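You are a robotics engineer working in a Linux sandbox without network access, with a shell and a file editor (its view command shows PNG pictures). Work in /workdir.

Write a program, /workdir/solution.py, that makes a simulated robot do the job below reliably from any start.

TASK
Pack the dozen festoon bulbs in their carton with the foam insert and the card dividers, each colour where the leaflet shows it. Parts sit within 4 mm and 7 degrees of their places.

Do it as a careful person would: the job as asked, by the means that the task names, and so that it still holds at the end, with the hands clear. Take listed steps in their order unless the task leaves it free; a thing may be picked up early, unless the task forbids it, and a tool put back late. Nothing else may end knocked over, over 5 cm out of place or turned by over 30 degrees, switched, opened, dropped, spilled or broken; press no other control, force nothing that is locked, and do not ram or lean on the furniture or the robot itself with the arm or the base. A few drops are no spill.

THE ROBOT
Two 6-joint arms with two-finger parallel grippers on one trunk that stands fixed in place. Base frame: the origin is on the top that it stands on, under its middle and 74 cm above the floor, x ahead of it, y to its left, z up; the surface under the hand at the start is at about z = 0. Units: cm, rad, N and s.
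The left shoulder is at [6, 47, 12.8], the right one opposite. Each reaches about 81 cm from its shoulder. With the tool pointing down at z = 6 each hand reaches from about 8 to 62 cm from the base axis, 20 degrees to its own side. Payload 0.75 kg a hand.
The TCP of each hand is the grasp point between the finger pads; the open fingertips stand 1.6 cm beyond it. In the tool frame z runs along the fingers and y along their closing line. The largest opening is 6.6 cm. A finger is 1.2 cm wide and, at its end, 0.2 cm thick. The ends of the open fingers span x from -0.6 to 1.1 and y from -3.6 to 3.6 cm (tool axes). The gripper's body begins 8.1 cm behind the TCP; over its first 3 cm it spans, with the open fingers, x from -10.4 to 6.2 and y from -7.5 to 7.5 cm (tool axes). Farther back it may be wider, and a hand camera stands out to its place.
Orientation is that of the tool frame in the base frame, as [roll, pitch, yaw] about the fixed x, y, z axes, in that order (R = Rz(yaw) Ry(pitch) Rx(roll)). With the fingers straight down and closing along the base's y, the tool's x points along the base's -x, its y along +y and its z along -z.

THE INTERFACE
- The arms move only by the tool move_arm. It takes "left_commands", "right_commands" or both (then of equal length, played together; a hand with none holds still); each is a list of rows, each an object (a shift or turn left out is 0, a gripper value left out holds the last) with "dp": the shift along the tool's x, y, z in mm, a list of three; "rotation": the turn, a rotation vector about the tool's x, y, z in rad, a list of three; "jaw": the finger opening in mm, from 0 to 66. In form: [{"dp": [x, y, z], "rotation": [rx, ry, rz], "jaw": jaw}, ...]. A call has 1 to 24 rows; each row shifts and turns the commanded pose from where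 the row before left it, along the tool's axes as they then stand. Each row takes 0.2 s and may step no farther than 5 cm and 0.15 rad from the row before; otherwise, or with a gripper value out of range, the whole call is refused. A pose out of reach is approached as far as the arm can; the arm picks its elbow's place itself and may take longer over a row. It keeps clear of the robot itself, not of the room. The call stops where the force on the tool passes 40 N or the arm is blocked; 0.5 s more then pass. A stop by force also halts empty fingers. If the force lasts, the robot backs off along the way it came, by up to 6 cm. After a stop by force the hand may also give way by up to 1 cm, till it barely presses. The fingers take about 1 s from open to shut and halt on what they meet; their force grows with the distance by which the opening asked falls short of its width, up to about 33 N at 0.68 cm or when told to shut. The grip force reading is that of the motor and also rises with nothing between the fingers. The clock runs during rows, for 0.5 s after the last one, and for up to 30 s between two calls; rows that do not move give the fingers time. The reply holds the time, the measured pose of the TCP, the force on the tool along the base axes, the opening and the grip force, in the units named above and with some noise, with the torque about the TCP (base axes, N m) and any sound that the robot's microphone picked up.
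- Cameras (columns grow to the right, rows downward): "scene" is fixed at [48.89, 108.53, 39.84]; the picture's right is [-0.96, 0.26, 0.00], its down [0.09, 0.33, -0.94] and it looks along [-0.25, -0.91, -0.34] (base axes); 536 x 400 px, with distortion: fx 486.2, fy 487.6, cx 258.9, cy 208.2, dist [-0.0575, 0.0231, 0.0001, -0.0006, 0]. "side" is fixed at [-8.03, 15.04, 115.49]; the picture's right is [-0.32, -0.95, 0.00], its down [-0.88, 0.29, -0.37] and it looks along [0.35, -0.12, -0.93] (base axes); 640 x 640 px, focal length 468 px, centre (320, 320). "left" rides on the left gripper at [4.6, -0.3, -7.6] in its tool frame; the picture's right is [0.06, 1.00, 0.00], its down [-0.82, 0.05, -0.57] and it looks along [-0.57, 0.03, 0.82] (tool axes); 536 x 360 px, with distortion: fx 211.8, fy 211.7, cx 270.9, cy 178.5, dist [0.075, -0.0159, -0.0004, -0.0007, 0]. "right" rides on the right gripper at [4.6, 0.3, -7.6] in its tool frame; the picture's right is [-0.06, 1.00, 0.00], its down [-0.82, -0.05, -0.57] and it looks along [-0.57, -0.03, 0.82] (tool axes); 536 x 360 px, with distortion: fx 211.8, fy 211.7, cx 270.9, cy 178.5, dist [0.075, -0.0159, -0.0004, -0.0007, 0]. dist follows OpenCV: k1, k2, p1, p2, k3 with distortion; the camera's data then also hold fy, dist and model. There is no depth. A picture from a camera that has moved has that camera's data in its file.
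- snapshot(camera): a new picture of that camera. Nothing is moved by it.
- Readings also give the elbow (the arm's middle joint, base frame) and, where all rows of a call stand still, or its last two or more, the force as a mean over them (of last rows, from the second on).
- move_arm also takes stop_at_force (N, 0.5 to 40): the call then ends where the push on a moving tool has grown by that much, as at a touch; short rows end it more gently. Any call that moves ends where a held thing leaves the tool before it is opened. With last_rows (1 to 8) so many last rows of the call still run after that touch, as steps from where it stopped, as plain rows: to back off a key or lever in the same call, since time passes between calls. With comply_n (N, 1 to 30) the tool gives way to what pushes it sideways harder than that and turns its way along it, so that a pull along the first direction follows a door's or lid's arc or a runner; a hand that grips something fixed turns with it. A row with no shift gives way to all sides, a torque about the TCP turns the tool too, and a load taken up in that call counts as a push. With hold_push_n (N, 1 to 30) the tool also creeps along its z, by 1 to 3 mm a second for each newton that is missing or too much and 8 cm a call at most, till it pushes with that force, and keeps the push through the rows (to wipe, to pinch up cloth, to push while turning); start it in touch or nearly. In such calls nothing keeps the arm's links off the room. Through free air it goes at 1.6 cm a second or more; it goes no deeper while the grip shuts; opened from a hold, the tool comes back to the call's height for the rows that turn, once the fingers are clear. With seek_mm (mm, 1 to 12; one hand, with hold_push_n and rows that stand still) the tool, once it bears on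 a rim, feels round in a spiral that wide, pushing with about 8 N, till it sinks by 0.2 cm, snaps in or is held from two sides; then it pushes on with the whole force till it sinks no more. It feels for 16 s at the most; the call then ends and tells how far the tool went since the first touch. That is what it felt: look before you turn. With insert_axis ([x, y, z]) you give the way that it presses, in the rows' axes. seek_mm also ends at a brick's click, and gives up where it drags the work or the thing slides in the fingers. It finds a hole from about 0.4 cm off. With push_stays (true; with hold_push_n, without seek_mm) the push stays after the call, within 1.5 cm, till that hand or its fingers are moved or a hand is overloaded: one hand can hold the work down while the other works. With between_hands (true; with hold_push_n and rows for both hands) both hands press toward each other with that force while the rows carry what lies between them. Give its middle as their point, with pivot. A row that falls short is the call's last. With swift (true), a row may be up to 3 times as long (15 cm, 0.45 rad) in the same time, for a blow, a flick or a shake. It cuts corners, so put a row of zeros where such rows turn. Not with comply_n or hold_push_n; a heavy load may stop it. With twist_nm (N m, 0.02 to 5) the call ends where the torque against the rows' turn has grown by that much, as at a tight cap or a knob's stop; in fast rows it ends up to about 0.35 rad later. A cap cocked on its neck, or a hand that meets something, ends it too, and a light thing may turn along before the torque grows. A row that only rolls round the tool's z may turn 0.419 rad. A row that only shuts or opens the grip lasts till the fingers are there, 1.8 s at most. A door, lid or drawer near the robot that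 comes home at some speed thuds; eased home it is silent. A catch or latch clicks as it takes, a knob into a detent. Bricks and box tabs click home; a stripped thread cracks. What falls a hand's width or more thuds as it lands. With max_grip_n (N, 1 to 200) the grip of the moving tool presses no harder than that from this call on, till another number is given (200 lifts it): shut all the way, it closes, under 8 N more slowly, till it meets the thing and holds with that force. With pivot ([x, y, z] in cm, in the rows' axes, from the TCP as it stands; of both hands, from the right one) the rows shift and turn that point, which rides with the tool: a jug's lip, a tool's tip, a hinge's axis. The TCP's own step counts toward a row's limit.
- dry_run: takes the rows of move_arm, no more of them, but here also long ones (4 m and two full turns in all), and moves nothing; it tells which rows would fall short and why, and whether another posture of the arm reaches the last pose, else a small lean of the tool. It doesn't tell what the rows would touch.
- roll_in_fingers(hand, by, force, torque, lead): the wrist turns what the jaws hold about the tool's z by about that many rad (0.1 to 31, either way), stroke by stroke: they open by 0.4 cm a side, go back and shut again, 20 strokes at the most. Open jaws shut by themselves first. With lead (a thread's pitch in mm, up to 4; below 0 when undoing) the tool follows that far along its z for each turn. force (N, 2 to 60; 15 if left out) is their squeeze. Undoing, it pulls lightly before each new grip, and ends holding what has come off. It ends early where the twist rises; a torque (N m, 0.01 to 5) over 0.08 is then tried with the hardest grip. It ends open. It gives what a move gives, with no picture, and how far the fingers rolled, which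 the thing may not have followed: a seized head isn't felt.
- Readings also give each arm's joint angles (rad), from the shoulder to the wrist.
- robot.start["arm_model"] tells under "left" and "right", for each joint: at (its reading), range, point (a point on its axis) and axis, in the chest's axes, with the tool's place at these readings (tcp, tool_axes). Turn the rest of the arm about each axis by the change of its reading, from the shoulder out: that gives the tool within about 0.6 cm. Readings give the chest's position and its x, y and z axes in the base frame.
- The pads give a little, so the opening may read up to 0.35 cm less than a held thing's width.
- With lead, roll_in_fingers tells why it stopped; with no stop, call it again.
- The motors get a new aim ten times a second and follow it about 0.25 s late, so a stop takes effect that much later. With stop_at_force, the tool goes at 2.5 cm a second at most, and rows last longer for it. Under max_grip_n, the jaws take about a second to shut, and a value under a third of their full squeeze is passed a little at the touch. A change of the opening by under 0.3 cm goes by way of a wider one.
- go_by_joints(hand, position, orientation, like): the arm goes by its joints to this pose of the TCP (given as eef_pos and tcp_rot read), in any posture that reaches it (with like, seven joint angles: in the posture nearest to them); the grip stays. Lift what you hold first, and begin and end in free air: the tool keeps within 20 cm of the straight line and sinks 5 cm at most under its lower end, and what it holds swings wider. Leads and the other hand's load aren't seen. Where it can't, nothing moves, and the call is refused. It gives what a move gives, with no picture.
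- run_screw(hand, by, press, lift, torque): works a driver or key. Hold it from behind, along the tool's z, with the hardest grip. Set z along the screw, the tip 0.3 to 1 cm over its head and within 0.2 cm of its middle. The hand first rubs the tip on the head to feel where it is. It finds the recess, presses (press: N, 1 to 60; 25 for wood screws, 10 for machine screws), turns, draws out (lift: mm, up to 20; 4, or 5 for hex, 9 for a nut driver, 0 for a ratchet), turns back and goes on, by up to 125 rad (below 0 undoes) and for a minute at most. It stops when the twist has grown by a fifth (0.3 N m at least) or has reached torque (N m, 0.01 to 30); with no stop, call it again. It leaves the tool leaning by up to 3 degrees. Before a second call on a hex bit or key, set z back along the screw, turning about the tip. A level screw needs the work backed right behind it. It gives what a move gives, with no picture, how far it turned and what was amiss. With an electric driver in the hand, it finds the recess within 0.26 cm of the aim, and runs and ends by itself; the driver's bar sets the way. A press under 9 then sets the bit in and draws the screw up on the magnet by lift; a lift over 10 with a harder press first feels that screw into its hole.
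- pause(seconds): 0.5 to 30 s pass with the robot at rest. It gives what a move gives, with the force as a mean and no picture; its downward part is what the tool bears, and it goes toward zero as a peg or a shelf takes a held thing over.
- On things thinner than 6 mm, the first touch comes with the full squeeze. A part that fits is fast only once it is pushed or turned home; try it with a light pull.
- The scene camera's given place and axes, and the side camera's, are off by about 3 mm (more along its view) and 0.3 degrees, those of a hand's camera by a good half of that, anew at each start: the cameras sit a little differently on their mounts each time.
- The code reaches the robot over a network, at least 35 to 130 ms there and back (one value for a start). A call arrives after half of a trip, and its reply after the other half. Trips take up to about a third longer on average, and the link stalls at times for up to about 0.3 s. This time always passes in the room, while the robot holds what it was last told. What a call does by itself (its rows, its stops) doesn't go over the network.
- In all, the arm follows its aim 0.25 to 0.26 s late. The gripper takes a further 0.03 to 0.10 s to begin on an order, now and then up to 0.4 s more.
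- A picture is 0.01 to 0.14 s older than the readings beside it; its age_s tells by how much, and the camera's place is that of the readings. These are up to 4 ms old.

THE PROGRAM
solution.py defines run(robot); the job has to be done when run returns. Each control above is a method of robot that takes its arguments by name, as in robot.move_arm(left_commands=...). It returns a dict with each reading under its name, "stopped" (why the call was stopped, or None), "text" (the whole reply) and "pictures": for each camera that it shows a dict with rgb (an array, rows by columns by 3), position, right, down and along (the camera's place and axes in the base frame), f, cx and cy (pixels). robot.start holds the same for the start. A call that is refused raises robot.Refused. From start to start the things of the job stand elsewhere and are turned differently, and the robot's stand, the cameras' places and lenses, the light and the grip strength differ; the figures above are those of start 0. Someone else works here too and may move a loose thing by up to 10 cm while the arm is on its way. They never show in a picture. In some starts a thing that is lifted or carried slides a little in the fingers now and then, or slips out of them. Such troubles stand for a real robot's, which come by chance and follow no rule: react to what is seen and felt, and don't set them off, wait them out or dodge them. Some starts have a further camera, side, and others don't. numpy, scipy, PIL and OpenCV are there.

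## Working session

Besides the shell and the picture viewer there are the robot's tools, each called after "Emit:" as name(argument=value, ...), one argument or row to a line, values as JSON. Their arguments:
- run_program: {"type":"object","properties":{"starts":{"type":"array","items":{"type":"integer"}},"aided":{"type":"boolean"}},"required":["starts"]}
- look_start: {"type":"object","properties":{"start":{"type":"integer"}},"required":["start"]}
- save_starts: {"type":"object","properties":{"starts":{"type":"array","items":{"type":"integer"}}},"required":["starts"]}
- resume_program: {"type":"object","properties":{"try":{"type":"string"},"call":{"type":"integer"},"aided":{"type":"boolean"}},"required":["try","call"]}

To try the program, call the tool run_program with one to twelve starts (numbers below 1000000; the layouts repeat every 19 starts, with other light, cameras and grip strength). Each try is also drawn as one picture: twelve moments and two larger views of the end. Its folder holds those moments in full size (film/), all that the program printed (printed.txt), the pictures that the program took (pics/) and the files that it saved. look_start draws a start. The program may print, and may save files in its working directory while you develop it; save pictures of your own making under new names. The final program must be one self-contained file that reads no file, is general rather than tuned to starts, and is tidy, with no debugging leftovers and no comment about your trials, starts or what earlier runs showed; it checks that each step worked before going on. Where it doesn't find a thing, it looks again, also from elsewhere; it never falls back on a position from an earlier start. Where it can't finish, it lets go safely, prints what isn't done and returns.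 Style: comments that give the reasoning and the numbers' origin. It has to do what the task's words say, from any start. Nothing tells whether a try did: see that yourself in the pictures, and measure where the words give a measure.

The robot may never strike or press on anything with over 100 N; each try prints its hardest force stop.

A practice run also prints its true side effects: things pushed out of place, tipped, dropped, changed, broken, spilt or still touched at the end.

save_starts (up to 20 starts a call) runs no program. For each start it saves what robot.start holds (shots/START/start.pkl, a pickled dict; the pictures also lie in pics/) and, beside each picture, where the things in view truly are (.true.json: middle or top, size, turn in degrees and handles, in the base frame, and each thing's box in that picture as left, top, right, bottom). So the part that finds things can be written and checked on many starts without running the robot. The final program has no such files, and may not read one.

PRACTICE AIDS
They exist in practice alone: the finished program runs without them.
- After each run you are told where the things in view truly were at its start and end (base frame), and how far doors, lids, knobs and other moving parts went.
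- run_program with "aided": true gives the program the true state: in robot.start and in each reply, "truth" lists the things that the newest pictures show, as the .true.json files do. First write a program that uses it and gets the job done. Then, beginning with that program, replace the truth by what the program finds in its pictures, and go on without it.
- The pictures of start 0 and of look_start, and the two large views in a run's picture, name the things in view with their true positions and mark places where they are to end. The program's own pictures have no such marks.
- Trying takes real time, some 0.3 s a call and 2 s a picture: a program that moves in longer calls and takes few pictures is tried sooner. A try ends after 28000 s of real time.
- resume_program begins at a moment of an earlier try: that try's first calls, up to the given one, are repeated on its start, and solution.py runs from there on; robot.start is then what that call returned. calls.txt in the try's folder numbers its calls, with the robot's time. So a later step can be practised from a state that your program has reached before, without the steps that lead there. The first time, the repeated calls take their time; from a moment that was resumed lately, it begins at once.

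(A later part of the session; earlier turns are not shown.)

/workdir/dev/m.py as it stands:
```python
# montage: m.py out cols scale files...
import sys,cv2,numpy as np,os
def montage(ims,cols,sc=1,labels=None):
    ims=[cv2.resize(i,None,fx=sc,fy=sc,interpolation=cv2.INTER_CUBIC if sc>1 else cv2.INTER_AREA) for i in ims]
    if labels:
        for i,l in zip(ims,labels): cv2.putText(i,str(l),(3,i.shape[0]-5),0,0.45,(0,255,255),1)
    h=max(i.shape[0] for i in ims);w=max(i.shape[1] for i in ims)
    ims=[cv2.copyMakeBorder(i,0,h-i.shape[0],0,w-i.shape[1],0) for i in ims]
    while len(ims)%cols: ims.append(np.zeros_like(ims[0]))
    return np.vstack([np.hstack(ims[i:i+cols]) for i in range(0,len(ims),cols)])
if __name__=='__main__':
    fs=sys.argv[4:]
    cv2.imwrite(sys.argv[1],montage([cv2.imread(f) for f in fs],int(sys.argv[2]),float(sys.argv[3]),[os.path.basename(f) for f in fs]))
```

Emit:
run_program(
  starts=[247,248,249,250,251,252,253,254,255,256,257,258],
)

```text
start 247: the program ran to its end; ended at 1191 s after 724 calls; force stops 0; side effects: none; picture: runs/037_start247/film.png
truly, at the start (base frame, cm): foam insert middle [38.5, 52.2, 1.3], turned 163.0 degrees; long divider middle [31.0, 24.6, 3.5], turned 0.0 degrees; long divider middle [31.0, 21.0, 3.5], turned 0.0 degrees; short divider middle [31.0, 35.4, 3.0], turned 0.0 degrees; short divider middle [31.0, 31.8, 3.0], turned 0.0 degrees; short divider middle [31.0, 28.2, 3.0], turned 0.0 degrees; red festoon bulb middle [22.3, -34.2, 4.3], turned 90.0 degrees; yellow festoon bulb middle [20.8, -43.0, 3.9], turned 1.0 degrees; green festoon bulb middle [41.4, -43.0, 3.9], turned 172.0 degrees; blue festoon bulb middle [55.9, -23.6, 3.9], turned 120.0 degrees;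 green festoon bulb middle [10.7, -7.8, 3.9], turned 179.0 degrees; blue festoon bulb middle [47.3, -32.6, 3.9], turned 39.0 degrees; red festoon bulb middle [33.3, -44.3, 3.9], turned 79.0 degrees; yellow festoon bulb middle [5.2, -30.0, 3.9], turned -33.0 degrees; yellow festoon bulb middle [7.4, -15.5, 3.9], turned -114.0 degrees; red festoon bulb middle [15.8, 9.6, 3.9], turned -91.0 degrees
truly, at the end (base frame, cm): foam insert middle [31.2, 3.1, 1.7], turned -90.0 degrees; long divider middle [28.1, 3.2, 4.6], turned -90.0 degrees; long divider middle [34.2, 3.1, 4.6], turned -90.0 degrees; short divider middle [31.2, 9.3, 5.1], turned -1.0 degrees; short divider middle [31.2, 3.2, 5.1], turned -1.0 degrees; short divider middle [31.2, -2.9, 5.1], turned -1.0 degrees; red festoon bulb middle [25.1, 6.2, 4.3], turned 111.0 degrees; yellow festoon bulb middle [25.0, 12.1, 4.3], turned -13.0 degrees; green festoon bulb middle [37.2, 0.1, 4.3], turned -148.0 degrees; blue festoon bulb middle [25.1, -0.1, 4.3], turned -117.0 degrees; green festoon bulb middle [31.2, 12.2, 4.3], turned 142.0 degrees; blue festoon bulb middle [37.4, -6.2, 4.3], turned -26.0 degrees; red festoon bulb middle [37.3, 12.1, 4.3], turned 119.0 degrees; yellow festoon bulb middle [31.1, -6.0, 4.3], turned 38.0 degrees; yellow festoon bulb middle [37.3, 6.0, 4.3], turned 160.0 degrees; red festoon bulb middle [31.2, 0.1, 4.3], turned -111.0 degrees
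The carton is packed.

start 248: the program ran to its end; ended at 1132 s after 705 calls; force stops 0; side effects: none; picture: runs/037_start248/film.png
truly, at the start (base frame, cm): foam insert middle [36.9, 49.0, 1.3], turned -170.0 degrees; long divider middle [36.0, 24.6, 3.5], turned 0.0 degrees; long divider middle [36.0, 21.0, 3.5], turned 0.0 degrees; short divider middle [36.0, 35.4, 3.0], turned 0.0 degrees; short divider middle [36.0, 31.8, 3.0], turned 0.0 degrees; short divider middle [36.0, 28.2, 3.0], turned 0.0 degrees; red festoon bulb middle [16.4, -9.4, 3.9], turned 27.0 degrees; yellow festoon bulb middle [34.1, -34.2, 4.3], turned 137.0 degrees; green festoon bulb middle [15.3, -29.9, 3.9], turned -162.0 degrees; blue festoon bulb middle [61.1, -30.3, 3.9], turned 9.0 degrees; green festoon bulb middle [46.5, -45.5, 3.9], turned 161.0 degrees; blue festoon bulb middle [53.4, -29.2, 3.9], turned 164.0 degrees; red festoon bulb middle [29.6, -14.7, 3.9], turned 103.0 degrees; yellow festoon bulb middle [34.1, -27.0, 4.3], turned 59.0 degrees; yellow festoon bulb middle [6.8, -6.7, 3.9], turned -5.0 degrees; red festoon bulb middle [17.9, -37.1, 3.9], turned -12.0 degrees
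truly, at the end (base frame, cm): foam insert middle [36.0, 3.1, 1.7], turned 90.0 degrees; long divider middle [32.9, 3.2, 4.6], turned -90.0 degrees; long divider middle [39.0, 3.1, 4.6], turned -90.0 degrees; short divider middle [36.0, 9.3, 5.1], turned -1.0 degrees; short divider middle [36.0, 3.2, 5.1], turned 0.0 degrees; short divider middle [36.0, -3.0, 5.1], turned -1.0 degrees; red festoon bulb middle [42.1, 12.2, 4.3], turned -152.0 degrees; yellow festoon bulb middle [35.9, -6.0, 4.3], turned 55.0 degrees; green festoon bulb middle [29.8, -6.1, 4.3], turned -146.0 degrees; blue festoon bulb middle [29.8, -0.1, 4.3], turned 124.0 degrees; green festoon bulb middle [35.9, 12.3, 4.3], turned -156.0 degrees; blue festoon bulb middle [35.8, 6.1, 4.3], turned -170.0 degrees; red festoon bulb middle [35.9, 0.0, 4.3], turned 96.0 degrees; yellow festoon bulb middle [29.8, 12.4, 4.3], turned 68.0 degrees; yellow festoon bulb middle [41.9, 6.1, 4.3], turned -50.0 degrees; red festoon bulb middle [29.8, 6.1, 4.3], turned -55.0 degrees
The carton is packed.

start 249: the program ran to its end; ended at 1104 s after 710 calls; force stops 0; side effects: none; picture: runs/037_start249/film.png
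truly, at the start (base frame, cm): foam insert middle [32.3, 50.3, 1.3], turned -173.0 degrees; long divider middle [36.0, 24.6, 3.5], turned 0.0 degrees; long divider middle [36.0, 21.0, 3.5], turned 0.0 degrees; short divider middle [36.0, 35.4, 3.0], turned 0.0 degrees; short divider middle [36.0, 31.8, 3.0], turned 0.0 degrees; short divider middle [36.0, 28.2, 3.0], turned 0.0 degrees; red festoon bulb middle [27.3, -34.2, 4.3], turned 90.0 degrees; yellow festoon bulb middle [38.4, -46.3, 3.9], turned 7.0 degrees; green festoon bulb middle [25.1, -42.2, 3.9], turned -53.0 degrees; blue festoon bulb middle [57.0, -23.7, 3.9], turned -148.0 degrees; green festoon bulb middle [40.1, -14.4, 3.9], turned -142.0 degrees; blue festoon bulb middle [61.1, -34.8, 3.9], turned 138.0 degrees; red festoon bulb middle [10.6, -19.0, 3.9], turned -35.0 degrees; yellow festoon bulb middle [56.4, -42.6, 3.9], turned -117.0 degrees; yellow festoon bulb middle [14.7, -33.4, 3.9], turned -162.0 degrees; red festoon bulb middle [46.8, -45.9, 3.9], turned -70.0 degrees
truly, at the end (base frame, cm): foam insert middle [36.0, 3.1, 1.7], turned 90.0 degrees; long divider middle [32.9, 3.1, 4.6], turned -90.0 degrees; long divider middle [39.0, 3.1, 4.6], turned -90.0 degrees; short divider middle [36.0, 9.2, 5.1], turned 0.0 degrees; short divider middle [36.0, 3.1, 5.1], turned 0.0 degrees; short divider middle [36.0, -3.0, 5.1], turned 0.0 degrees; red festoon bulb middle [36.1, 0.0, 4.3], turned 57.0 degrees; yellow festoon bulb middle [42.0, 6.1, 4.3], turned 53.0 degrees; green festoon bulb middle [35.9, 12.2, 4.3], turned 126.0 degrees; blue festoon bulb middle [35.9, 6.1, 4.3], turned -126.0 degrees; green festoon bulb middle [42.0, 0.1, 4.3], turned -142.0 degrees; blue festoon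 bulb middle [42.1, -5.9, 4.3], turned 79.0 degrees; red festoon bulb middle [29.9, 6.0, 4.3], turned 78.0 degrees; yellow festoon bulb middle [35.9, -6.0, 4.3], turned -169.0 degrees; yellow festoon bulb middle [29.7, 12.2, 4.3], turned 74.0 degrees; red festoon bulb middle [42.0, 12.3, 4.3], turned 124.0 degrees
The carton is packed.

start 250: the program ran to its end; ended at 1164 s after 730 calls; force stops 0; side effects: none; picture: runs/037_start250/film.png
truly, at the start (base frame, cm): foam insert middle [37.1, 46.6, 1.3], turned -174.0 degrees; long divider middle [36.0, 19.6, 3.5], turned 0.0 degrees; long divider middle [36.0, 16.0, 3.5], turned 0.0 degrees; short divider middle [36.0, 30.4, 3.0], turned 0.0 degrees; short divider middle [36.0, 26.8, 3.0], turned 0.0 degrees; short divider middle [36.0, 23.2, 3.0], turned 0.0 degrees; red festoon bulb middle [29.0, -45.9, 3.9], turned -60.0 degrees; yellow festoon bulb middle [58.9, -34.7, 3.9], turned -159.0 degrees; green festoon bulb middle [18.6, -39.0, 3.9], turned -175.0 degrees; blue festoon bulb middle [61.0, -46.7, 3.9], turned 162.0 degrees; green festoon bulb middle [18.3, 2.3, 3.9], turned 58.0 degrees; blue festoon bulb middle [47.7, -32.0, 4.3], turned -35.0 degrees; red festoon bulb middle [44.2, -50.7, 3.9], turned 73.0 degrees; yellow festoon bulb middle [10.6, -21.4, 3.9], turned -110.0 degrees; yellow festoon bulb middle [34.1, -24.8, 4.3], turned 106.0 degrees; red festoon bulb middle [27.3, -24.8, 4.3], turned 153.0 degrees
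truly, at the end (base frame, cm): foam insert middle [36.0, -1.9, 1.7], turned 90.0 degrees; long divider middle [32.9, -1.9, 4.6], turned -90.0 degrees; long divider middle [39.0, -1.9, 4.6], turned -90.0 degrees; short divider middle [36.0, 4.2, 5.1], turned 1.0 degrees; short divider middle [36.0, -1.9, 5.1], turned 0.0 degrees; short divider middle [36.0, -8.0, 5.1], turned -180.0 degrees; red festoon bulb middle [29.9, 1.1, 4.3], turned 77.0 degrees; yellow festoon bulb middle [42.0, 1.2, 4.3], turned -124.0 degrees; green festoon bulb middle [29.8, -11.0, 4.3], turned -122.0 degrees; blue festoon bulb middle [35.9, 1.1, 4.3], turned -152.0 degrees; green festoon bulb middle [42.1, -5.0, 4.3], turned 29.0 degrees; blue festoon bulb middle [29.9, -5.0, 4.3], turned 80.0 degrees; red festoon bulb middle [36.0, -4.9, 4.3], turned 123.0 degrees; yellow festoon bulb middle [30.0, 7.2, 4.3], turned 170.0 degrees; yellow festoon bulb middle [36.0, -10.9, 4.3], turned 24.0 degrees; red festoon bulb middle [42.1, 7.3, 4.3], turned 147.0 degrees
The carton is packed.

start 251: the program ran to its end; ended at 1146 s after 740 calls; force stops 0; side effects: none; picture: runs/037_start251/film.png
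truly, at the start (base frame, cm): foam insert middle [36.0, 47.7, 1.3], turned -146.0 degrees; long divider middle [36.0, 19.6, 3.5], turned 0.0 degrees; long divider middle [36.0, 16.0, 3.5], turned 0.0 degrees; short divider middle [36.0, 30.4, 3.0], turned 0.0 degrees; short divider middle [36.0, 26.8, 3.0], turned 0.0 degrees; short divider middle [36.0, 23.2, 3.0], turned 0.0 degrees; red festoon bulb middle [45.1, -48.2, 3.9], turned -105.0 degrees; yellow festoon bulb middle [26.8, -47.3, 3.9], turned -96.0 degrees; green festoon bulb middle [40.9, -39.2, 4.3], turned -176.0 degrees; blue festoon bulb middle [57.4, -30.4, 3.9], turned 26.0 degrees; green festoon bulb middle [40.9, -32.0, 4.3], turned -82.0 degrees; blue festoon bulb middle [12.4, -29.0, 3.9], turned 180.0 degrees; red festoon bulb middle [27.3, -32.0, 4.3], turned 12.0 degrees; yellow festoon bulb middle [66.6, -42.0, 3.9], turned -36.0 degrees; yellow festoon bulb middle [19.1, -15.0, 3.9], turned -96.0 degrees; red festoon bulb middle [19.3, -28.4, 3.9], turned -166.0 degrees
truly, at the end (base frame, cm): foam insert middle [36.2, -1.9, 1.7], turned 90.0 degrees; long divider middle [33.1, -1.9, 4.6], turned -90.0 degrees; long divider middle [39.2, -1.9, 4.6], turned -90.0 degrees; short divider middle [36.2, 4.1, 5.1], turned 0.0 degrees; short divider middle [36.2, -1.9, 5.1], turned 0.0 degrees; short divider middle [36.2, -8.1, 5.1], turned -180.0 degrees; red festoon bulb middle [42.4, 7.4, 4.3], turned -56.0 degrees; yellow festoon bulb middle [30.0, 7.3, 4.3], turned -79.0 degrees; green festoon bulb middle [36.1, 7.4, 4.3], turned -146.0 degrees; blue festoon bulb middle [36.1, 1.2, 4.3], turned 56.0 degrees; green festoon bulb middle [30.0, -11.0, 4.3], turned 33.0 degrees; blue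 festoon bulb middle [30.0, -5.0, 4.3], turned 98.0 degrees; red festoon bulb middle [36.1, -4.9, 4.3], turned 23.0 degrees; yellow festoon bulb middle [36.1, -10.9, 4.3], turned -101.0 degrees; yellow festoon bulb middle [42.2, 1.2, 4.3], turned -120.0 degrees; red festoon bulb middle [30.1, 1.1, 4.3], turned -129.0 degrees
The carton is packed.

start 252: the program ran to its end; ended at 1407 s after 845 calls; force stops 0; side effects: none; picture: runs/037_start252/film.png
truly, at the start (base frame, cm): foam insert middle [35.9, 46.9, 1.3], turned -98.0 degrees; long divider middle [36.0, 19.6, 3.5], turned 0.0 degrees; long divider middle [36.0, 16.0, 3.5], turned 0.0 degrees; short divider middle [36.0, 30.4, 3.0], turned 0.0 degrees; short divider middle [36.0, 26.8, 3.0], turned 0.0 degrees; short divider middle [36.0, 23.2, 3.0], turned 0.0 degrees; red festoon bulb middle [55.9, -50.0, 3.9], turned 112.0 degrees; yellow festoon bulb middle [34.1, -32.0, 4.3], turned -81.0 degrees; green festoon bulb middle [17.3, -14.8, 3.9], turned -50.0 degrees; blue festoon bulb middle [38.6, -45.9, 3.9], turned 54.0 degrees; green festoon bulb middle [20.5, -5.2, 3.9], turned -2.0 degrees; blue festoon bulb middle [7.8, -17.8, 3.9], turned 112.0 degrees; red festoon bulb middle [21.6, -46.5, 1.9], turned 125.0 degrees; yellow festoon bulb middle [8.1, -26.8, 3.9], turned 129.0 degrees; yellow festoon bulb middle [34.1, -24.8, 4.3], turned 106.0 degrees; red festoon bulb middle [28.2, -51.0, 3.9], turned 32.0 degrees
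truly, at the end (base frame, cm): foam insert middle [36.0, -1.9, 1.7], turned 90.0 degrees; long divider middle [33.0, -1.8, 4.6], turned -90.0 degrees; long divider middle [39.1, -1.8, 4.6], turned -90.0 degrees; short divider middle [36.0, 4.3, 5.1], turned 0.0 degrees; short divider middle [36.0, -1.8, 5.1], turned 0.0 degrees; short divider middle [36.1, -7.9, 5.1], turned 180.0 degrees; red festoon bulb middle [42.1, 7.3, 4.3], turned 161.0 degrees; yellow festoon bulb middle [42.0, 1.1, 4.3], turned -63.0 degrees; green festoon bulb middle [30.0, -11.0, 4.3], turned -175.0 degrees; blue festoon bulb middle [42.0, -11.0, 4.3], turned 10.0 degrees; green festoon bulb middle [35.9, 7.2, 4.3], turned -34.0 degrees; blue festoon bulb middle [35.9, 1.1, 4.3], turned 84.0 degrees; red festoon bulb middle [29.9, 1.0, 4.3], turned -83.0 degrees; yellow festoon bulb middle [30.0, 7.2, 4.3], turned -90.0 degrees; yellow festoon bulb middle [36.0, -11.1, 4.3], turned 22.0 degrees; red festoon bulb middle [36.0, -5.0, 4.3], turned 87.0 degrees
Trying again: the green bulb is not where it was.
The carton is packed.

start 253: the program ran to its end; ended at 1208 s after 795 calls; force stops 0; side effects: none; picture: runs/037_start253/film.png
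truly, at the start (base frame, cm): foam insert middle [32.2, 53.4, 1.3], turned 105.0 degrees; long divider middle [36.0, 24.6, 3.5], turned 0.0 degrees; long divider middle [36.0, 21.0, 3.5], turned 0.0 degrees; short divider middle [36.0, 35.4, 3.0], turned 0.0 degrees; short divider middle [36.0, 31.8, 3.0], turned 0.0 degrees; short divider middle [36.0, 28.2, 3.0], turned 0.0 degrees; red festoon bulb middle [29.1, -44.4, 3.9], turned 110.0 degrees; yellow festoon bulb middle [8.0, -10.2, 3.9], turned 77.0 degrees; green festoon bulb middle [7.4, -24.4, 3.9], turned 2.0 degrees; blue festoon bulb middle [47.7, -34.2, 4.3], turned -129.0 degrees; green festoon bulb middle [16.7, -10.2, 3.9], turned 87.0 degrees; blue festoon bulb middle [60.8, -18.5, 3.9], turned 171.0 degrees; red festoon bulb middle [18.0, -2.8, 3.9], turned -48.0 degrees; yellow festoon bulb middle [18.8, -34.1, 3.9], turned 97.0 degrees; yellow festoon bulb middle [49.4, -41.9, 3.9], turned -4.0 degrees; red festoon bulb middle [37.9, -46.9, 3.9], turned 168.0 degrees
truly, at the end (base frame, cm): foam insert middle [36.0, 3.0, 1.7], turned -90.0 degrees; long divider middle [32.9, 3.0, 4.6], turned -90.0 degrees; long divider middle [39.0, 3.0, 4.6], turned -90.0 degrees; short divider middle [36.0, 9.2, 5.1], turned 0.0 degrees; short divider middle [36.0, 3.0, 5.1], turned 0.0 degrees; short divider middle [36.0, -3.0, 5.1], turned 0.0 degrees; red festoon bulb middle [29.8, 6.1, 4.3], turned -123.0 degrees; yellow festoon bulb middle [29.8, 12.2, 4.3], turned -115.0 degrees; green festoon bulb middle [29.9, -6.1, 4.3], turned -12.0 degrees; blue festoon bulb middle [42.1, -6.0, 4.3], turned 169.0 degrees; green festoon bulb middle [35.9, 12.2, 4.3], turned 35.0 degrees; blue festoon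 bulb middle [29.9, 0.0, 4.3], turned -79.0 degrees; red festoon bulb middle [42.0, 12.2, 4.3], turned -98.0 degrees; yellow festoon bulb middle [35.8, -6.1, 4.3], turned -147.0 degrees; yellow festoon bulb middle [42.0, 6.1, 4.3], turned 33.0 degrees; red festoon bulb middle [36.1, -0.1, 4.3], turned -147.0 degrees
Trying again: the yellow bulb is not where it was.
The carton is packed.

start 254: the program ran to its end; ended at 1310 s after 804 calls; force stops 0; side effects: none; picture: runs/037_start254/film.png
truly, at the start (base frame, cm): foam insert middle [36.6, 49.2, 1.3], turned 129.0 degrees; long divider middle [36.0, 19.6, 3.5], turned 0.0 degrees; long divider middle [36.0, 16.0, 3.5], turned 0.0 degrees; short divider middle [36.0, 30.4, 3.0], turned 0.0 degrees; short divider middle [36.0, 26.8, 3.0], turned 0.0 degrees; short divider middle [36.0, 23.2, 3.0], turned 0.0 degrees; red festoon bulb middle [10.3, -22.4, 3.9], turned 141.0 degrees; yellow festoon bulb middle [64.2, -27.0, 3.9], turned 33.0 degrees; green festoon bulb middle [40.9, -39.2, 4.3], turned -176.0 degrees; blue festoon bulb middle [52.9, -40.7, 3.9], turned -61.0 degrees; green festoon bulb middle [36.7, -19.8, 3.9], turned 70.0 degrees; blue festoon bulb middle [47.7, -32.0, 4.3], turned -35.0 degrees; red festoon bulb middle [27.3, -32.0, 4.3], turned 12.0 degrees; yellow festoon bulb middle [19.7, -46.0, 3.9], turned 71.0 degrees; yellow festoon bulb middle [21.5, 1.3, 3.9], turned 100.0 degrees; red festoon bulb middle [40.3, -49.0, 3.9], turned 26.0 degrees
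truly, at the end (base frame, cm): foam insert middle [36.1, -1.9, 1.7], turned -90.0 degrees; long divider middle [33.1, -1.9, 4.6], turned -90.0 degrees; long divider middle [39.2, -1.8, 4.6], turned -90.0 degrees; short divider middle [36.2, 4.3, 5.1], turned 1.0 degrees; short divider middle [36.2, -1.9, 5.1], turned 1.0 degrees; short divider middle [36.2, -7.9, 5.1], turned -179.0 degrees; red festoon bulb middle [29.9, 1.2, 4.3], turned -101.0 degrees; yellow festoon bulb middle [42.2, 1.2, 4.3], turned 57.0 degrees; green festoon bulb middle [42.3, -4.9, 4.3], turned -146.0 degrees; blue festoon bulb middle [42.3, -11.0, 4.3], turned -113.0 degrees; green festoon bulb middle [36.2, 7.2, 4.3], turned 75.0 degrees; blue festoon bulb middle [36.2, 1.1, 4.3], turned -11.0 degrees; red festoon bulb middle [36.2, -4.9, 4.3], turned 23.0 degrees; yellow festoon bulb middle [36.2, -11.2, 4.3], turned 169.0 degrees; yellow festoon bulb middle [30.0, 7.2, 4.3], turned 178.0 degrees; red festoon bulb middle [42.3, 7.2, 4.3], turned 76.0 degrees
Trying again: the yellow bulb is not where it was.
The carton is packed.

start 255: the program ran to its end; ended at 1348 s after 829 calls; force stops 0; side effects: none; picture: runs/037_start255/film.png
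truly, at the start (base frame, cm): foam insert middle [35.9, 42.3, 1.3], turned 46.0 degrees; long divider middle [36.0, 14.6, 3.5], turned 0.0 degrees; long divider middle [36.0, 11.0, 3.5], turned 0.0 degrees; short divider middle [36.0, 25.4, 3.0], turned 0.0 degrees; short divider middle [36.0, 21.8, 3.0], turned 0.0 degrees; short divider middle [36.0, 18.2, 3.0], turned 0.0 degrees; red festoon bulb middle [57.2, -31.8, 3.9], turned -86.0 degrees; yellow festoon bulb middle [45.5, -52.0, 3.9], turned -172.0 degrees; green festoon bulb middle [56.1, -40.0, 3.9], turned -146.0 degrees; blue festoon bulb middle [38.8, -51.8, 3.9], turned -89.0 degrees; green festoon bulb middle [21.6, -52.4, 3.9], turned 82.0 degrees; blue festoon bulb middle [33.2, -24.4, 3.9], turned 129.0 degrees; red festoon bulb middle [15.9, -18.0, 3.9], turned 17.0 degrees; yellow festoon bulb middle [34.1, -37.0, 4.3], turned 59.0 degrees; yellow festoon bulb middle [18.2, 5.1, 3.9], turned 60.0 degrees; red festoon bulb middle [25.1, -23.5, 3.9], turned -100.0 degrees
truly, at the end (base frame, cm): foam insert middle [36.1, -6.8, 1.7], turned -90.0 degrees; long divider middle [33.0, -6.8, 4.6], turned -90.0 degrees; long divider middle [39.1, -6.9, 4.6], turned -90.0 degrees; short divider middle [36.1, -0.7, 5.1], turned -2.0 degrees; short divider middle [36.1, -6.8, 5.1], turned 178.0 degrees; short divider middle [36.1, -12.9, 5.1], turned 179.0 degrees; red festoon bulb middle [29.9, -3.9, 4.3], turned 12.0 degrees; yellow festoon bulb middle [36.0, -15.8, 4.3], turned 147.0 degrees; green festoon bulb middle [42.1, -9.9, 4.3], turned -108.0 degrees; blue festoon bulb middle [29.9, -9.9, 4.3], turned 180.0 degrees; green festoon bulb middle [29.9, -16.1, 4.3], turned 117.0 degrees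; blue festoon bulb middle [36.0, -3.7, 4.3], turned 134.0 degrees; red festoon bulb middle [42.0, 2.3, 4.3], turned -11.0 degrees; yellow festoon bulb middle [30.1, 2.4, 4.3], turned 172.0 degrees; yellow festoon bulb middle [42.1, -3.7, 4.3], turned 32.0 degrees; red festoon bulb middle [36.1, -9.9, 4.3], turned -104.0 degrees
Trying again: the left arm was stopped: stopped in row 8 (left hand): the held thing left the tool; the commanded pose is now the measured one.
Trying again: the blue bulb is not where it was.
The carton is packed.

start 256: the program ran to its end; ended at 1169 s after 763 calls; force stops 0; side effects: none; picture: runs/037_start256/film.png
truly, at the start (base frame, cm): foam insert middle [34.7, 50.1, 1.3], turned -139.0 degrees; long divider middle [36.0, 19.6, 3.5], turned 0.0 degrees; long divider middle [36.0, 16.0, 3.5], turned 0.0 degrees; short divider middle [36.0, 30.4, 3.0], turned 0.0 degrees; short divider middle [36.0, 26.8, 3.0], turned 0.0 degrees; short divider middle [36.0, 23.2, 3.0], turned 0.0 degrees; red festoon bulb middle [27.3, -39.2, 4.3], turned 90.0 degrees; yellow festoon bulb middle [34.1, -39.2, 4.3], turned 137.0 degrees; green festoon bulb middle [20.0, -44.9, 3.9], turned 120.0 degrees; blue festoon bulb middle [18.8, -34.5, 3.9], turned 139.0 degrees; green festoon bulb middle [40.9, -32.0, 4.3], turned -82.0 degrees; blue festoon bulb middle [59.9, -27.9, 3.9], turned 36.0 degrees; red festoon bulb middle [9.8, -10.6, 3.9], turned -27.0 degrees; yellow festoon bulb middle [33.4, -48.5, 3.9], turned 174.0 degrees; yellow festoon bulb middle [15.0, -2.6, 3.9], turned 19.0 degrees; red festoon bulb middle [49.3, -19.7, 3.9], turned -67.0 degrees
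truly, at the end (base frame, cm): foam insert middle [36.0, -1.9, 1.7], turned 90.0 degrees; long divider middle [32.9, -1.8, 4.6], turned -90.0 degrees; long divider middle [39.0, -1.8, 4.6], turned -90.0 degrees; short divider middle [36.0, 4.3, 5.1], turned 0.0 degrees; short divider middle [36.0, -1.8, 5.1], turned 0.0 degrees; short divider middle [36.0, -7.9, 5.1], turned -180.0 degrees; red festoon bulb middle [29.8, 1.1, 4.3], turned -153.0 degrees; yellow festoon bulb middle [35.9, -10.9, 4.3], turned 80.0 degrees; green festoon bulb middle [36.1, 7.2, 4.3], turned 9.0 degrees; blue festoon bulb middle [29.9, -4.9, 4.3], turned 78.0 degrees; green festoon bulb middle [42.2, -5.0, 4.3], turned -53.0 degrees; blue festoon bulb middle [36.1, 1.1, 4.3], turned 14.0 degrees; red festoon bulb middle [42.1, 7.1, 4.3], turned -64.0 degrees; yellow festoon bulb middle [29.9, 7.3, 4.3], turned -50.0 degrees; yellow festoon bulb middle [42.0, 1.1, 4.3], turned -12.0 degrees; red festoon bulb middle [36.0, -5.0, 4.3], turned -57.0 degrees
Trying again: the red bulb did not enter its hole.
The carton is packed.

start 257: the program ran to its end; ended at 1336 s after 807 calls; force stops 0; side effects: none; picture: runs/037_start257/film.png
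truly, at the start (base frame, cm): foam insert middle [32.6, 49.6, 1.3], turned 147.0 degrees; long divider middle [36.0, 19.6, 3.5], turned 0.0 degrees; long divider middle [36.0, 16.0, 3.5], turned 0.0 degrees; short divider middle [36.0, 30.4, 3.0], turned 0.0 degrees; short divider middle [36.0, 26.8, 3.0], turned 0.0 degrees; short divider middle [36.0, 23.2, 3.0], turned 0.0 degrees; red festoon bulb middle [21.6, -14.4, 3.9], turned 123.0 degrees; yellow festoon bulb middle [62.2, -32.6, 3.9], turned 167.0 degrees; green festoon bulb middle [42.3, -51.9, 3.9], turned -6.0 degrees; blue festoon bulb middle [26.9, -48.5, 3.9], turned -72.0 degrees; green festoon bulb middle [8.7, -26.1, 3.9], turned -92.0 degrees; blue festoon bulb middle [50.8, -50.0, 3.9], turned -158.0 degrees; red festoon bulb middle [10.0, -14.9, 3.9], turned 100.0 degrees; yellow festoon bulb middle [34.1, -32.0, 4.3], turned 59.0 degrees; yellow festoon bulb middle [20.0, -47.3, 3.9], turned 177.0 degrees; red festoon bulb middle [35.5, -49.0, 3.9], turned -170.0 degrees
truly, at the end (base frame, cm): foam insert middle [36.1, -1.9, 1.7], turned -90.0 degrees; long divider middle [33.1, -1.8, 4.6], turned -90.0 degrees; long divider middle [39.2, -1.9, 4.6], turned -90.0 degrees; short divider middle [36.1, 4.2, 5.1], turned -1.0 degrees; short divider middle [36.1, -1.9, 5.1], turned -2.0 degrees; short divider middle [36.1, -8.0, 5.1], turned 178.0 degrees; red festoon bulb middle [42.2, 7.3, 4.3], turned 101.0 degrees; yellow festoon bulb middle [36.1, -11.0, 4.3], turned 103.0 degrees; green festoon bulb middle [30.1, -11.1, 4.3], turned -69.0 degrees; blue festoon bulb middle [30.0, -5.0, 4.3], turned 99.0 degrees; green festoon bulb middle [42.1, -5.0, 4.3], turned -55.0 degrees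; blue festoon bulb middle [36.0, 1.2, 4.3], turned -106.0 degrees; red festoon bulb middle [36.0, -4.8, 4.3], turned 58.0 degrees; yellow festoon bulb middle [42.2, 1.1, 4.3], turned 79.0 degrees; yellow festoon bulb middle [30.0, 7.3, 4.3], turned 71.0 degrees; red festoon bulb middle [30.0, 1.2, 4.3], turned -32.0 degrees
Trying again: the green bulb is not where it was.
The carton is packed.

start 258: the program ran to its end; ended at 1204 s after 743 calls; force stops 0; side effects: none; picture: runs/037_start258/film.png
truly, at the start (base frame, cm): foam insert middle [32.3, 51.5, 1.3], turned 18.0 degrees; long divider middle [31.0, 24.6, 3.5], turned 0.0 degrees; long divider middle [31.0, 21.0, 3.5], turned 0.0 degrees; short divider middle [31.0, 35.4, 3.0], turned 0.0 degrees; short divider middle [31.0, 31.8, 3.0], turned 0.0 degrees; short divider middle [31.0, 28.2, 3.0], turned 0.0 degrees; red festoon bulb middle [22.3, -34.2, 4.3], turned 90.0 degrees; yellow festoon bulb middle [29.1, -34.2, 4.3], turned 137.0 degrees; green festoon bulb middle [15.7, -27.8, 3.9], turned 34.0 degrees; blue festoon bulb middle [35.8, -48.3, 3.9], turned 137.0 degrees; green festoon bulb middle [5.4, -23.0, 3.9], turned -176.0 degrees; blue festoon bulb middle [60.2, -35.8, 3.9], turned 177.0 degrees; red festoon bulb middle [27.1, -45.7, 3.9], turned -35.0 degrees; yellow festoon bulb middle [14.3, -14.0, 3.9], turned -8.0 degrees; yellow festoon bulb middle [60.6, -20.0, 3.9], turned -95.0 degrees; red festoon bulb middle [15.1, 5.3, 3.9], turned 13.0 degrees
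truly, at the end (base frame, cm): foam insert middle [31.1, 3.2, 1.7], turned -90.0 degrees; long divider middle [28.0, 3.2, 4.6], turned -90.0 degrees; long divider middle [34.1, 3.2, 4.6], turned -90.0 degrees; short divider middle [31.0, 9.3, 5.1], turned 0.0 degrees; short divider middle [31.0, 3.2, 5.1], turned 0.0 degrees; short divider middle [31.1, -2.9, 5.1], turned 0.0 degrees; red festoon bulb middle [25.1, 6.3, 4.3], turned 99.0 degrees; yellow festoon bulb middle [25.1, 12.4, 4.3], turned 94.0 degrees; green festoon bulb middle [31.2, 12.4, 4.3], turned -135.0 degrees; blue festoon bulb middle [31.0, 6.3, 4.3], turned -175.0 degrees; green festoon bulb middle [25.0, -5.9, 4.3], turned 169.0 degrees; blue festoon bulb middle [37.2, -5.9, 4.3], turned 124.0 degrees; red festoon bulb middle [31.1, 0.3, 4.3], turned -11.0 degrees; yellow festoon bulb middle [31.0, -6.0, 4.3], turned -160.0 degrees; yellow festoon bulb middle [37.0, 6.3, 4.3], turned -79.0 degrees; red festoon bulb middle [37.1, 12.3, 4.3], turned -22.0 degrees
The carton is packed.
```

```bash
cd /workdir; cat dev/meas.py; python - <<'EOF'
import glob
s=255
fs=sorted(glob.glob(f'/workdir/runs/037_start{s}/pics/*.png'),key=lambda f:int(f.split('/')[-1].split('_')[0]))
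print(s,' '.join(f.split('/')[-1].split('_')[0]+f.split('_')[-1][0] for f in fs if 0<int(f.split('/')[-1].split('_')[0])<400))
EOF
fs=""; for s in $(seq 247 258); do fs="$fs $(ls runs/037_start$s/pics/*_right.png | sort -V | tail -4 | sed -n '3p')"; done; python dev/m.py v/a.png 4 0.85 $fs
```

```text
import sys, numpy as np
P=6.1; chart="RYGB GBRY YRBG".split()
for line in open(sys.argv[1]):
    w=line.split(); c=np.array([float(w[1]),float(w[2])]); pt=lambda s: np.array([float(v) for v in s.split(',')])
    f=pt(w[4]); cards=[pt(s) for s in w[6:8]+w[9:12]]; bulbs=[(s[0],pt(s[1:])) for s in w[13:]]
    nomc=[np.array(v) for v in [(-P/2,0),(P/2,0),(0,P),(0,0),(0,-P)]]
    ok=True; rows=[]
    for col,p in bulbs:
        r=int(round(1-(p[0]-c[0])/P)); k=int(round(1.5-(p[1]-c[1])/P)); ok&=chart[r][k]==col
        rows.append(p-np.array([(1-r)*P,(1.5-k)*P]))
    rows=np.array(rows); cs=np.array(cards)-nomc
    carton=c+np.clip(f-c,-0.1,0.1)
    o=lambda a,ref: 10*np.linalg.norm(a-ref,axis=1).max()
    print(w[0],'colours',ok,'foam off',np.round(10*(f-c),1),'| bulbs vs foam %.1f  vs carton~ %.1f  vs nest %.1f | cards vs foam %.1f vs nest %.1f'%(o(rows,f),o(rows,carton),o(rows,c),o(cs,f),o(cs,c)), 'mean bulb-foam',np.round(10*(rows.mean(0)-f),1))
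255 004s 005s 006l 007r 010r 012r 013s 014s 017l 021l 025l 032l 034l 043s 044s 046l 049l 052l 056l 059l 068l 069r 071l 072r 081l 082r 095l 096r 109l 110r 117l 120l 122l 125l 131l 132r 142l 143r 151l 152r 158l 159r 163l 166l 169l 171l 177l 178r 189l 190r 194l 195r 201l 202r 207l 211l 213l 215l 224l 225r 227r 231r 236r 240r 245r 246l 252r 253l 264r 266l 271l 272r 279l 282l 286l 288l 295l 296r 298r 302r 305r 310r 314r 315l 323r 324l 337r 338l 343l 344r 352l 355l 357l 359l 363l 364r 371l 372r 386l 387r 392l 393r 396r 399r
```

View /workdir/v/a.png

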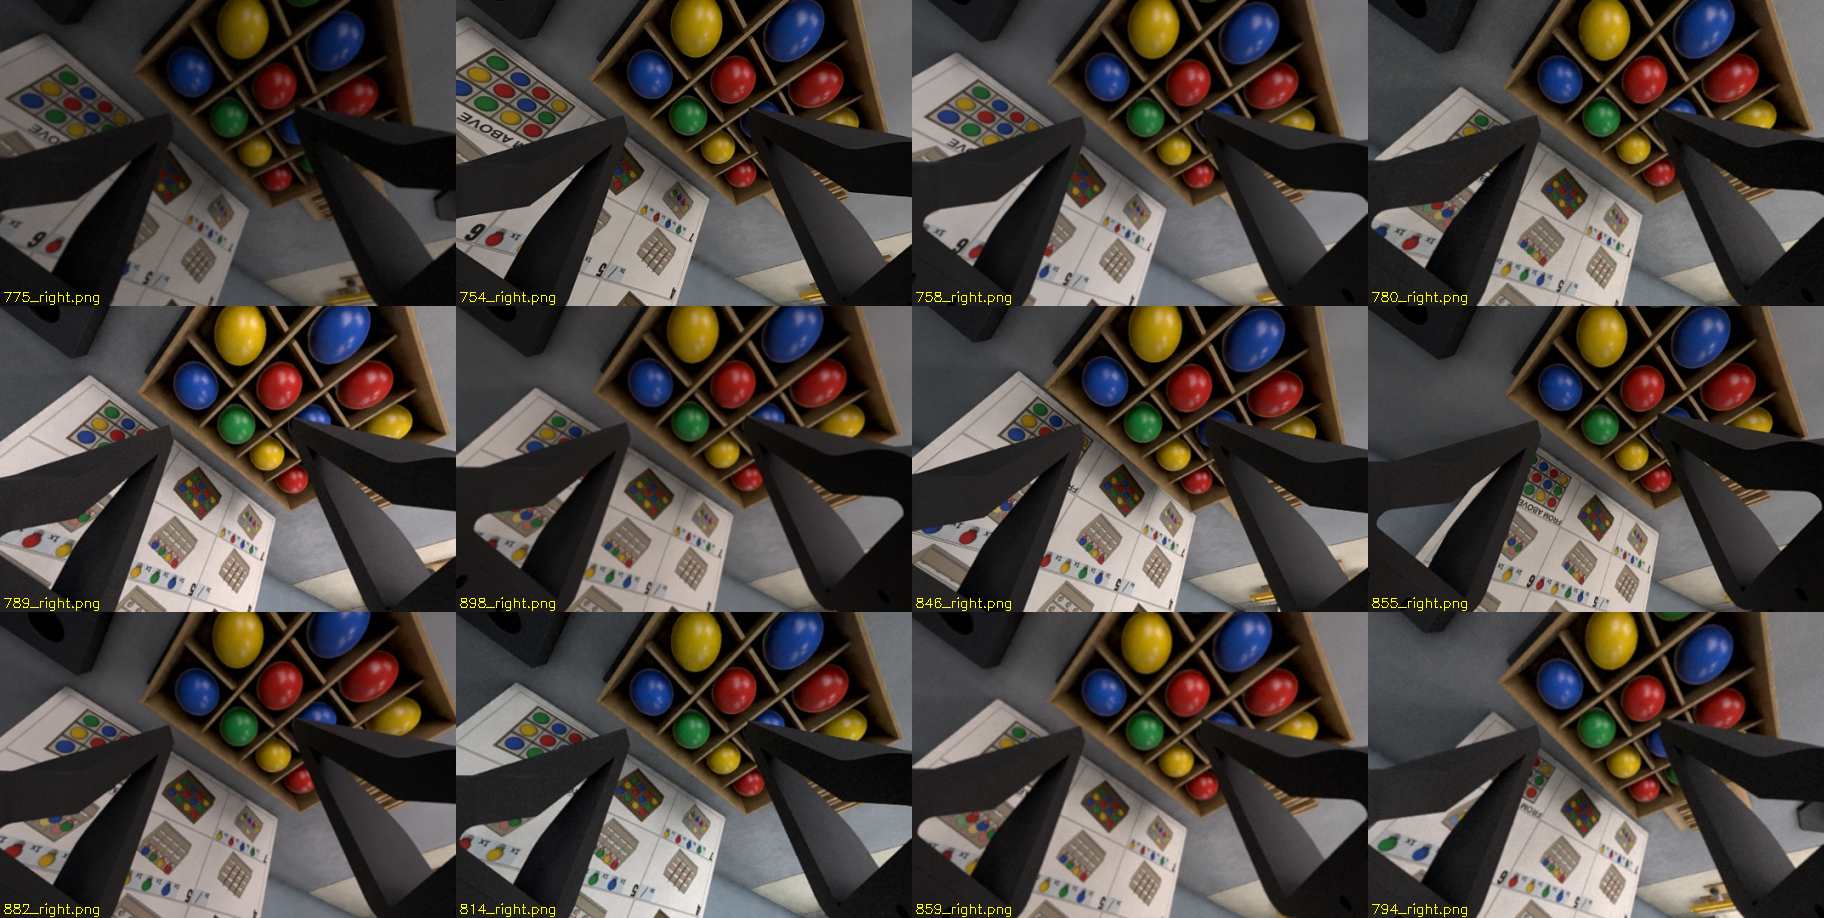

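```bash
cd /workdir; head -1 dev/end034.txt; cat > dev/end037.txt <<'EOF'
247 31 3 F 31.2,3.1 L 28.1,3.2 34.2,3.1 S 31.2,9.3 31.2,3.2 31.2,-2.9 B R25.1,6.2 Y25.0,12.1 G37.2,0.1 B25.1,-0.1 G31.2,12.2 B37.4,-6.2 R37.3,12.1 Y31.1,-6.0 Y37.3,6.0 R31.2,0.1
248 36 3 F 36.0,3.1 L 32.9,3.2 39.0,3.1 S 36.0,9.3 36.0,3.2 36.0,-3.0 B R42.1,12.2 Y35.9,-6.0 G29.8,-6.1 B29.8,-0.1 G35.9,12.3 B35.8,6.1 R35.9,0.0 Y29.8,12.4 Y41.9,6.1 R29.8,6.1
249 36 3 F 36.0,3.1 L 32.9,3.1 39.0,3.1 S 36.0,9.2 36.0,3.1 36.0,-3.0 B R36.1,0.0 Y42.0,6.1 G35.9,12.2 B35.9,6.1 G42.0,0.1 B42.1,-5.9 R29.9,6.0 Y35.9,-6.0 Y29.7,12.2 R42.0,12.3
250 36 -2 F 36.0,-1.9 L 32.9,-1.9 39.0,-1.9 S 36.0,4.2 36.0,-1.9 36.0,-8.0 B R29.9,1.1 Y42.0,1.2 G29.8,-11.0 B35.9,1.1 G42.1,-5.0 B29.9,-5.0 R36.0,-4.9 Y30.0,7.2 Y36.0,-10.9 R42.1,7.3
251 36 -2 F 36.2,-1.9 L 33.1,-1.9 39.2,-1.9 S 36.2,4.1 36.2,-1.9 36.2,-8.1 B R42.4,7.4 Y30.0,7.3 G36.1,7.4 B36.1,1.2 G30.0,-11.0 B30.0,-5.0 R36.1,-4.9 Y36.1,-10.9 Y42.2,1.2 R30.1,1.1
252 36 -2 F 36.0,-1.9 L 33.0,-1.8 39.1,-1.8 S 36.0,4.3 36.0,-1.8 36.1,-7.9 B R42.1,7.3 Y42.0,1.1 G30.0,-11.0 B42.0,-11.0 G35.9,7.2 B35.9,1.1 R29.9,1.0 Y30.0,7.2 Y36.0,-11.1 R36.0,-5.0
253 36 3 F 36.0,3.0 L 32.9,3.0 39.0,3.0 S 36.0,9.2 36.0,3.0 36.0,-3.0 B R29.8,6.1 Y29.8,12.2 G29.9,-6.1 B42.1,-6.0 G35.9,12.2 B29.9,0.0 R42.0,12.2 Y35.8,-6.1 Y42.0,6.1 R36.1,-0.1
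254 36 -2 F 36.1,-1.9 L 33.1,-1.9 39.2,-1.8 S 36.2,4.3 36.2,-1.9 36.2,-7.9 B R29.9,1.2 Y42.2,1.2 G42.3,-4.9 B42.3,-11.0 G36.2,7.2 B36.2,1.1 R36.2,-4.9 Y36.2,-11.2 Y30.0,7.2 R42.3,7.2
255 36 -7 F 36.1,-6.8 L 33.0,-6.8 39.1,-6.9 S 36.1,-0.7 36.1,-6.8 36.1,-12.9 B R29.9,-3.9 Y36.0,-15.8 G42.1,-9.9 B29.9,-9.9 G29.9,-16.1 B36.0,-3.7 R42.0,2.3 Y30.1,2.4 Y42.1,-3.7 R36.1,-9.9
256 36 -2 F 36.0,-1.9 L 32.9,-1.8 39.0,-1.8 S 36.0,4.3 36.0,-1.8 36.0,-7.9 B R29.8,1.1 Y35.9,-10.9 G36.1,7.2 B29.9,-4.9 G42.2,-5.0 B36.1,1.1 R42.1,7.1 Y29.9,7.3 Y42.0,1.1 R36.0,-5.0
257 36 -2 F 36.1,-1.9 L 33.1,-1.8 39.2,-1.9 S 36.1,4.2 36.1,-1.9 36.1,-8.0 B R42.2,7.3 Y36.1,-11.0 G30.1,-11.1 B30.0,-5.0 G42.1,-5.0 B36.0,1.2 R36.0,-4.8 Y42.2,1.1 Y30.0,7.3 R30.0,1.2
258 31 3 F 31.1,3.2 L 28.0,3.2 34.1,3.2 S 31.0,9.3 31.0,3.2 31.1,-2.9 B R25.1,6.3 Y25.1,12.4 G31.2,12.4 B31.0,6.3 G25.0,-5.9 B37.2,-5.9 R31.1,0.3 Y31.0,-6.0 Y37.0,6.3 R37.1,12.3
EOF
python dev/meas.py dev/end037.txt
fs=""; for s in $(seq 247 258); do fs="$fs $(ls runs/037_start$s/pics/*_right.png | sort -V | tail -4 | sed -n '1,2p')"; done; P=runs/037_start255/pics; python dev/m.py v/a.png 6 0.6 $fs $P/032_left.png $P/034_left.png $P/046_left.png $P/049_left.png $P/059_left.png $P/068_left.png
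```

```text
223 36 -2 F 36.0,-2.1 L 32.9,-2.2 39.0,-2.2 S 35.9,3.9 35.9,-2.2 36.0,-8.3 B R42.0,7.0 Y36.0,-11.1 G29.9,-11.2 B29.9,-5.3 G42.2,-5.1 B35.9,1.0 R29.9,0.9 Y42.0,1.0 Y29.8,6.9 R35.9,-5.1
247 colours True foam off [2. 1.] | bulbs vs foam 1.8  vs carton~ 2.5  vs nest 3.0 | cards vs foam 1.1 vs nest 2.8 mean bulb-foam [-0.2 -0.6]
248 colours True foam off [0. 1.] | bulbs vs foam 2.1  vs carton~ 2.1  vs nest 2.7 | cards vs foam 1.1 vs nest 2.1 mean bulb-foam [-1.1 -0.2]
249 colours True foam off [0. 1.] | bulbs vs foam 2.1  vs carton~ 2.1  vs nest 2.5 | cards vs foam 0.5 vs nest 1.1 mean bulb-foam [-0.7 -0.1]
250 colours True foam off [0. 1.] | bulbs vs foam 1.5  vs carton~ 1.5  vs nest 2.5 | cards vs foam 0.5 vs nest 1.1 mean bulb-foam [-0.2  0.1]
251 colours True foam off [2. 1.] | bulbs vs foam 1.8  vs carton~ 2.5  vs nest 3.9 | cards vs foam 1.0 vs nest 2.2 mean bulb-foam [-0.7  0.6]
252 colours True foam off [0. 1.] | bulbs vs foam 1.5  vs carton~ 1.5  vs nest 1.8 | cards vs foam 1.4 vs nest 2.2 mean bulb-foam [-0.2 -0.3]
253 colours True foam off [0. 0.] | bulbs vs foam 2.1  vs carton~ 2.1  vs nest 2.1 | cards vs foam 1.0 vs nest 1.0 mean bulb-foam [-0.6  0.5]
254 colours True foam off [1. 1.] | bulbs vs foam 1.8  vs carton~ 1.8  vs nest 2.5 | cards vs foam 1.4 vs nest 2.8 mean bulb-foam [ 0.6 -0.1]
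255 colours True foam off [1. 2.] | bulbs vs foam 2.1  vs carton~ 2.7  vs nest 3.5 | cards vs foam 1.1 vs nest 2.2 mean bulb-foam [-0.8 -0.2]
256 colours True foam off [0. 1.] | bulbs vs foam 1.8  vs carton~ 1.8  vs nest 2.7 | cards vs foam 1.1 vs nest 2.1 mean bulb-foam [ 0.  -0.2]
257 colours True foam off [1. 1.] | bulbs vs foam 1.8  vs carton~ 1.8  vs nest 2.5 | cards vs foam 1.1 vs nest 2.5 mean bulb-foam [-0.2  0.2]
258 colours True foam off [1. 2.] | bulbs vs foam 2.1  vs carton~ 2.5  vs nest 3.6 | cards vs foam 1.0 vs nest 2.2 mean bulb-foam [-0.2  0.4]
```

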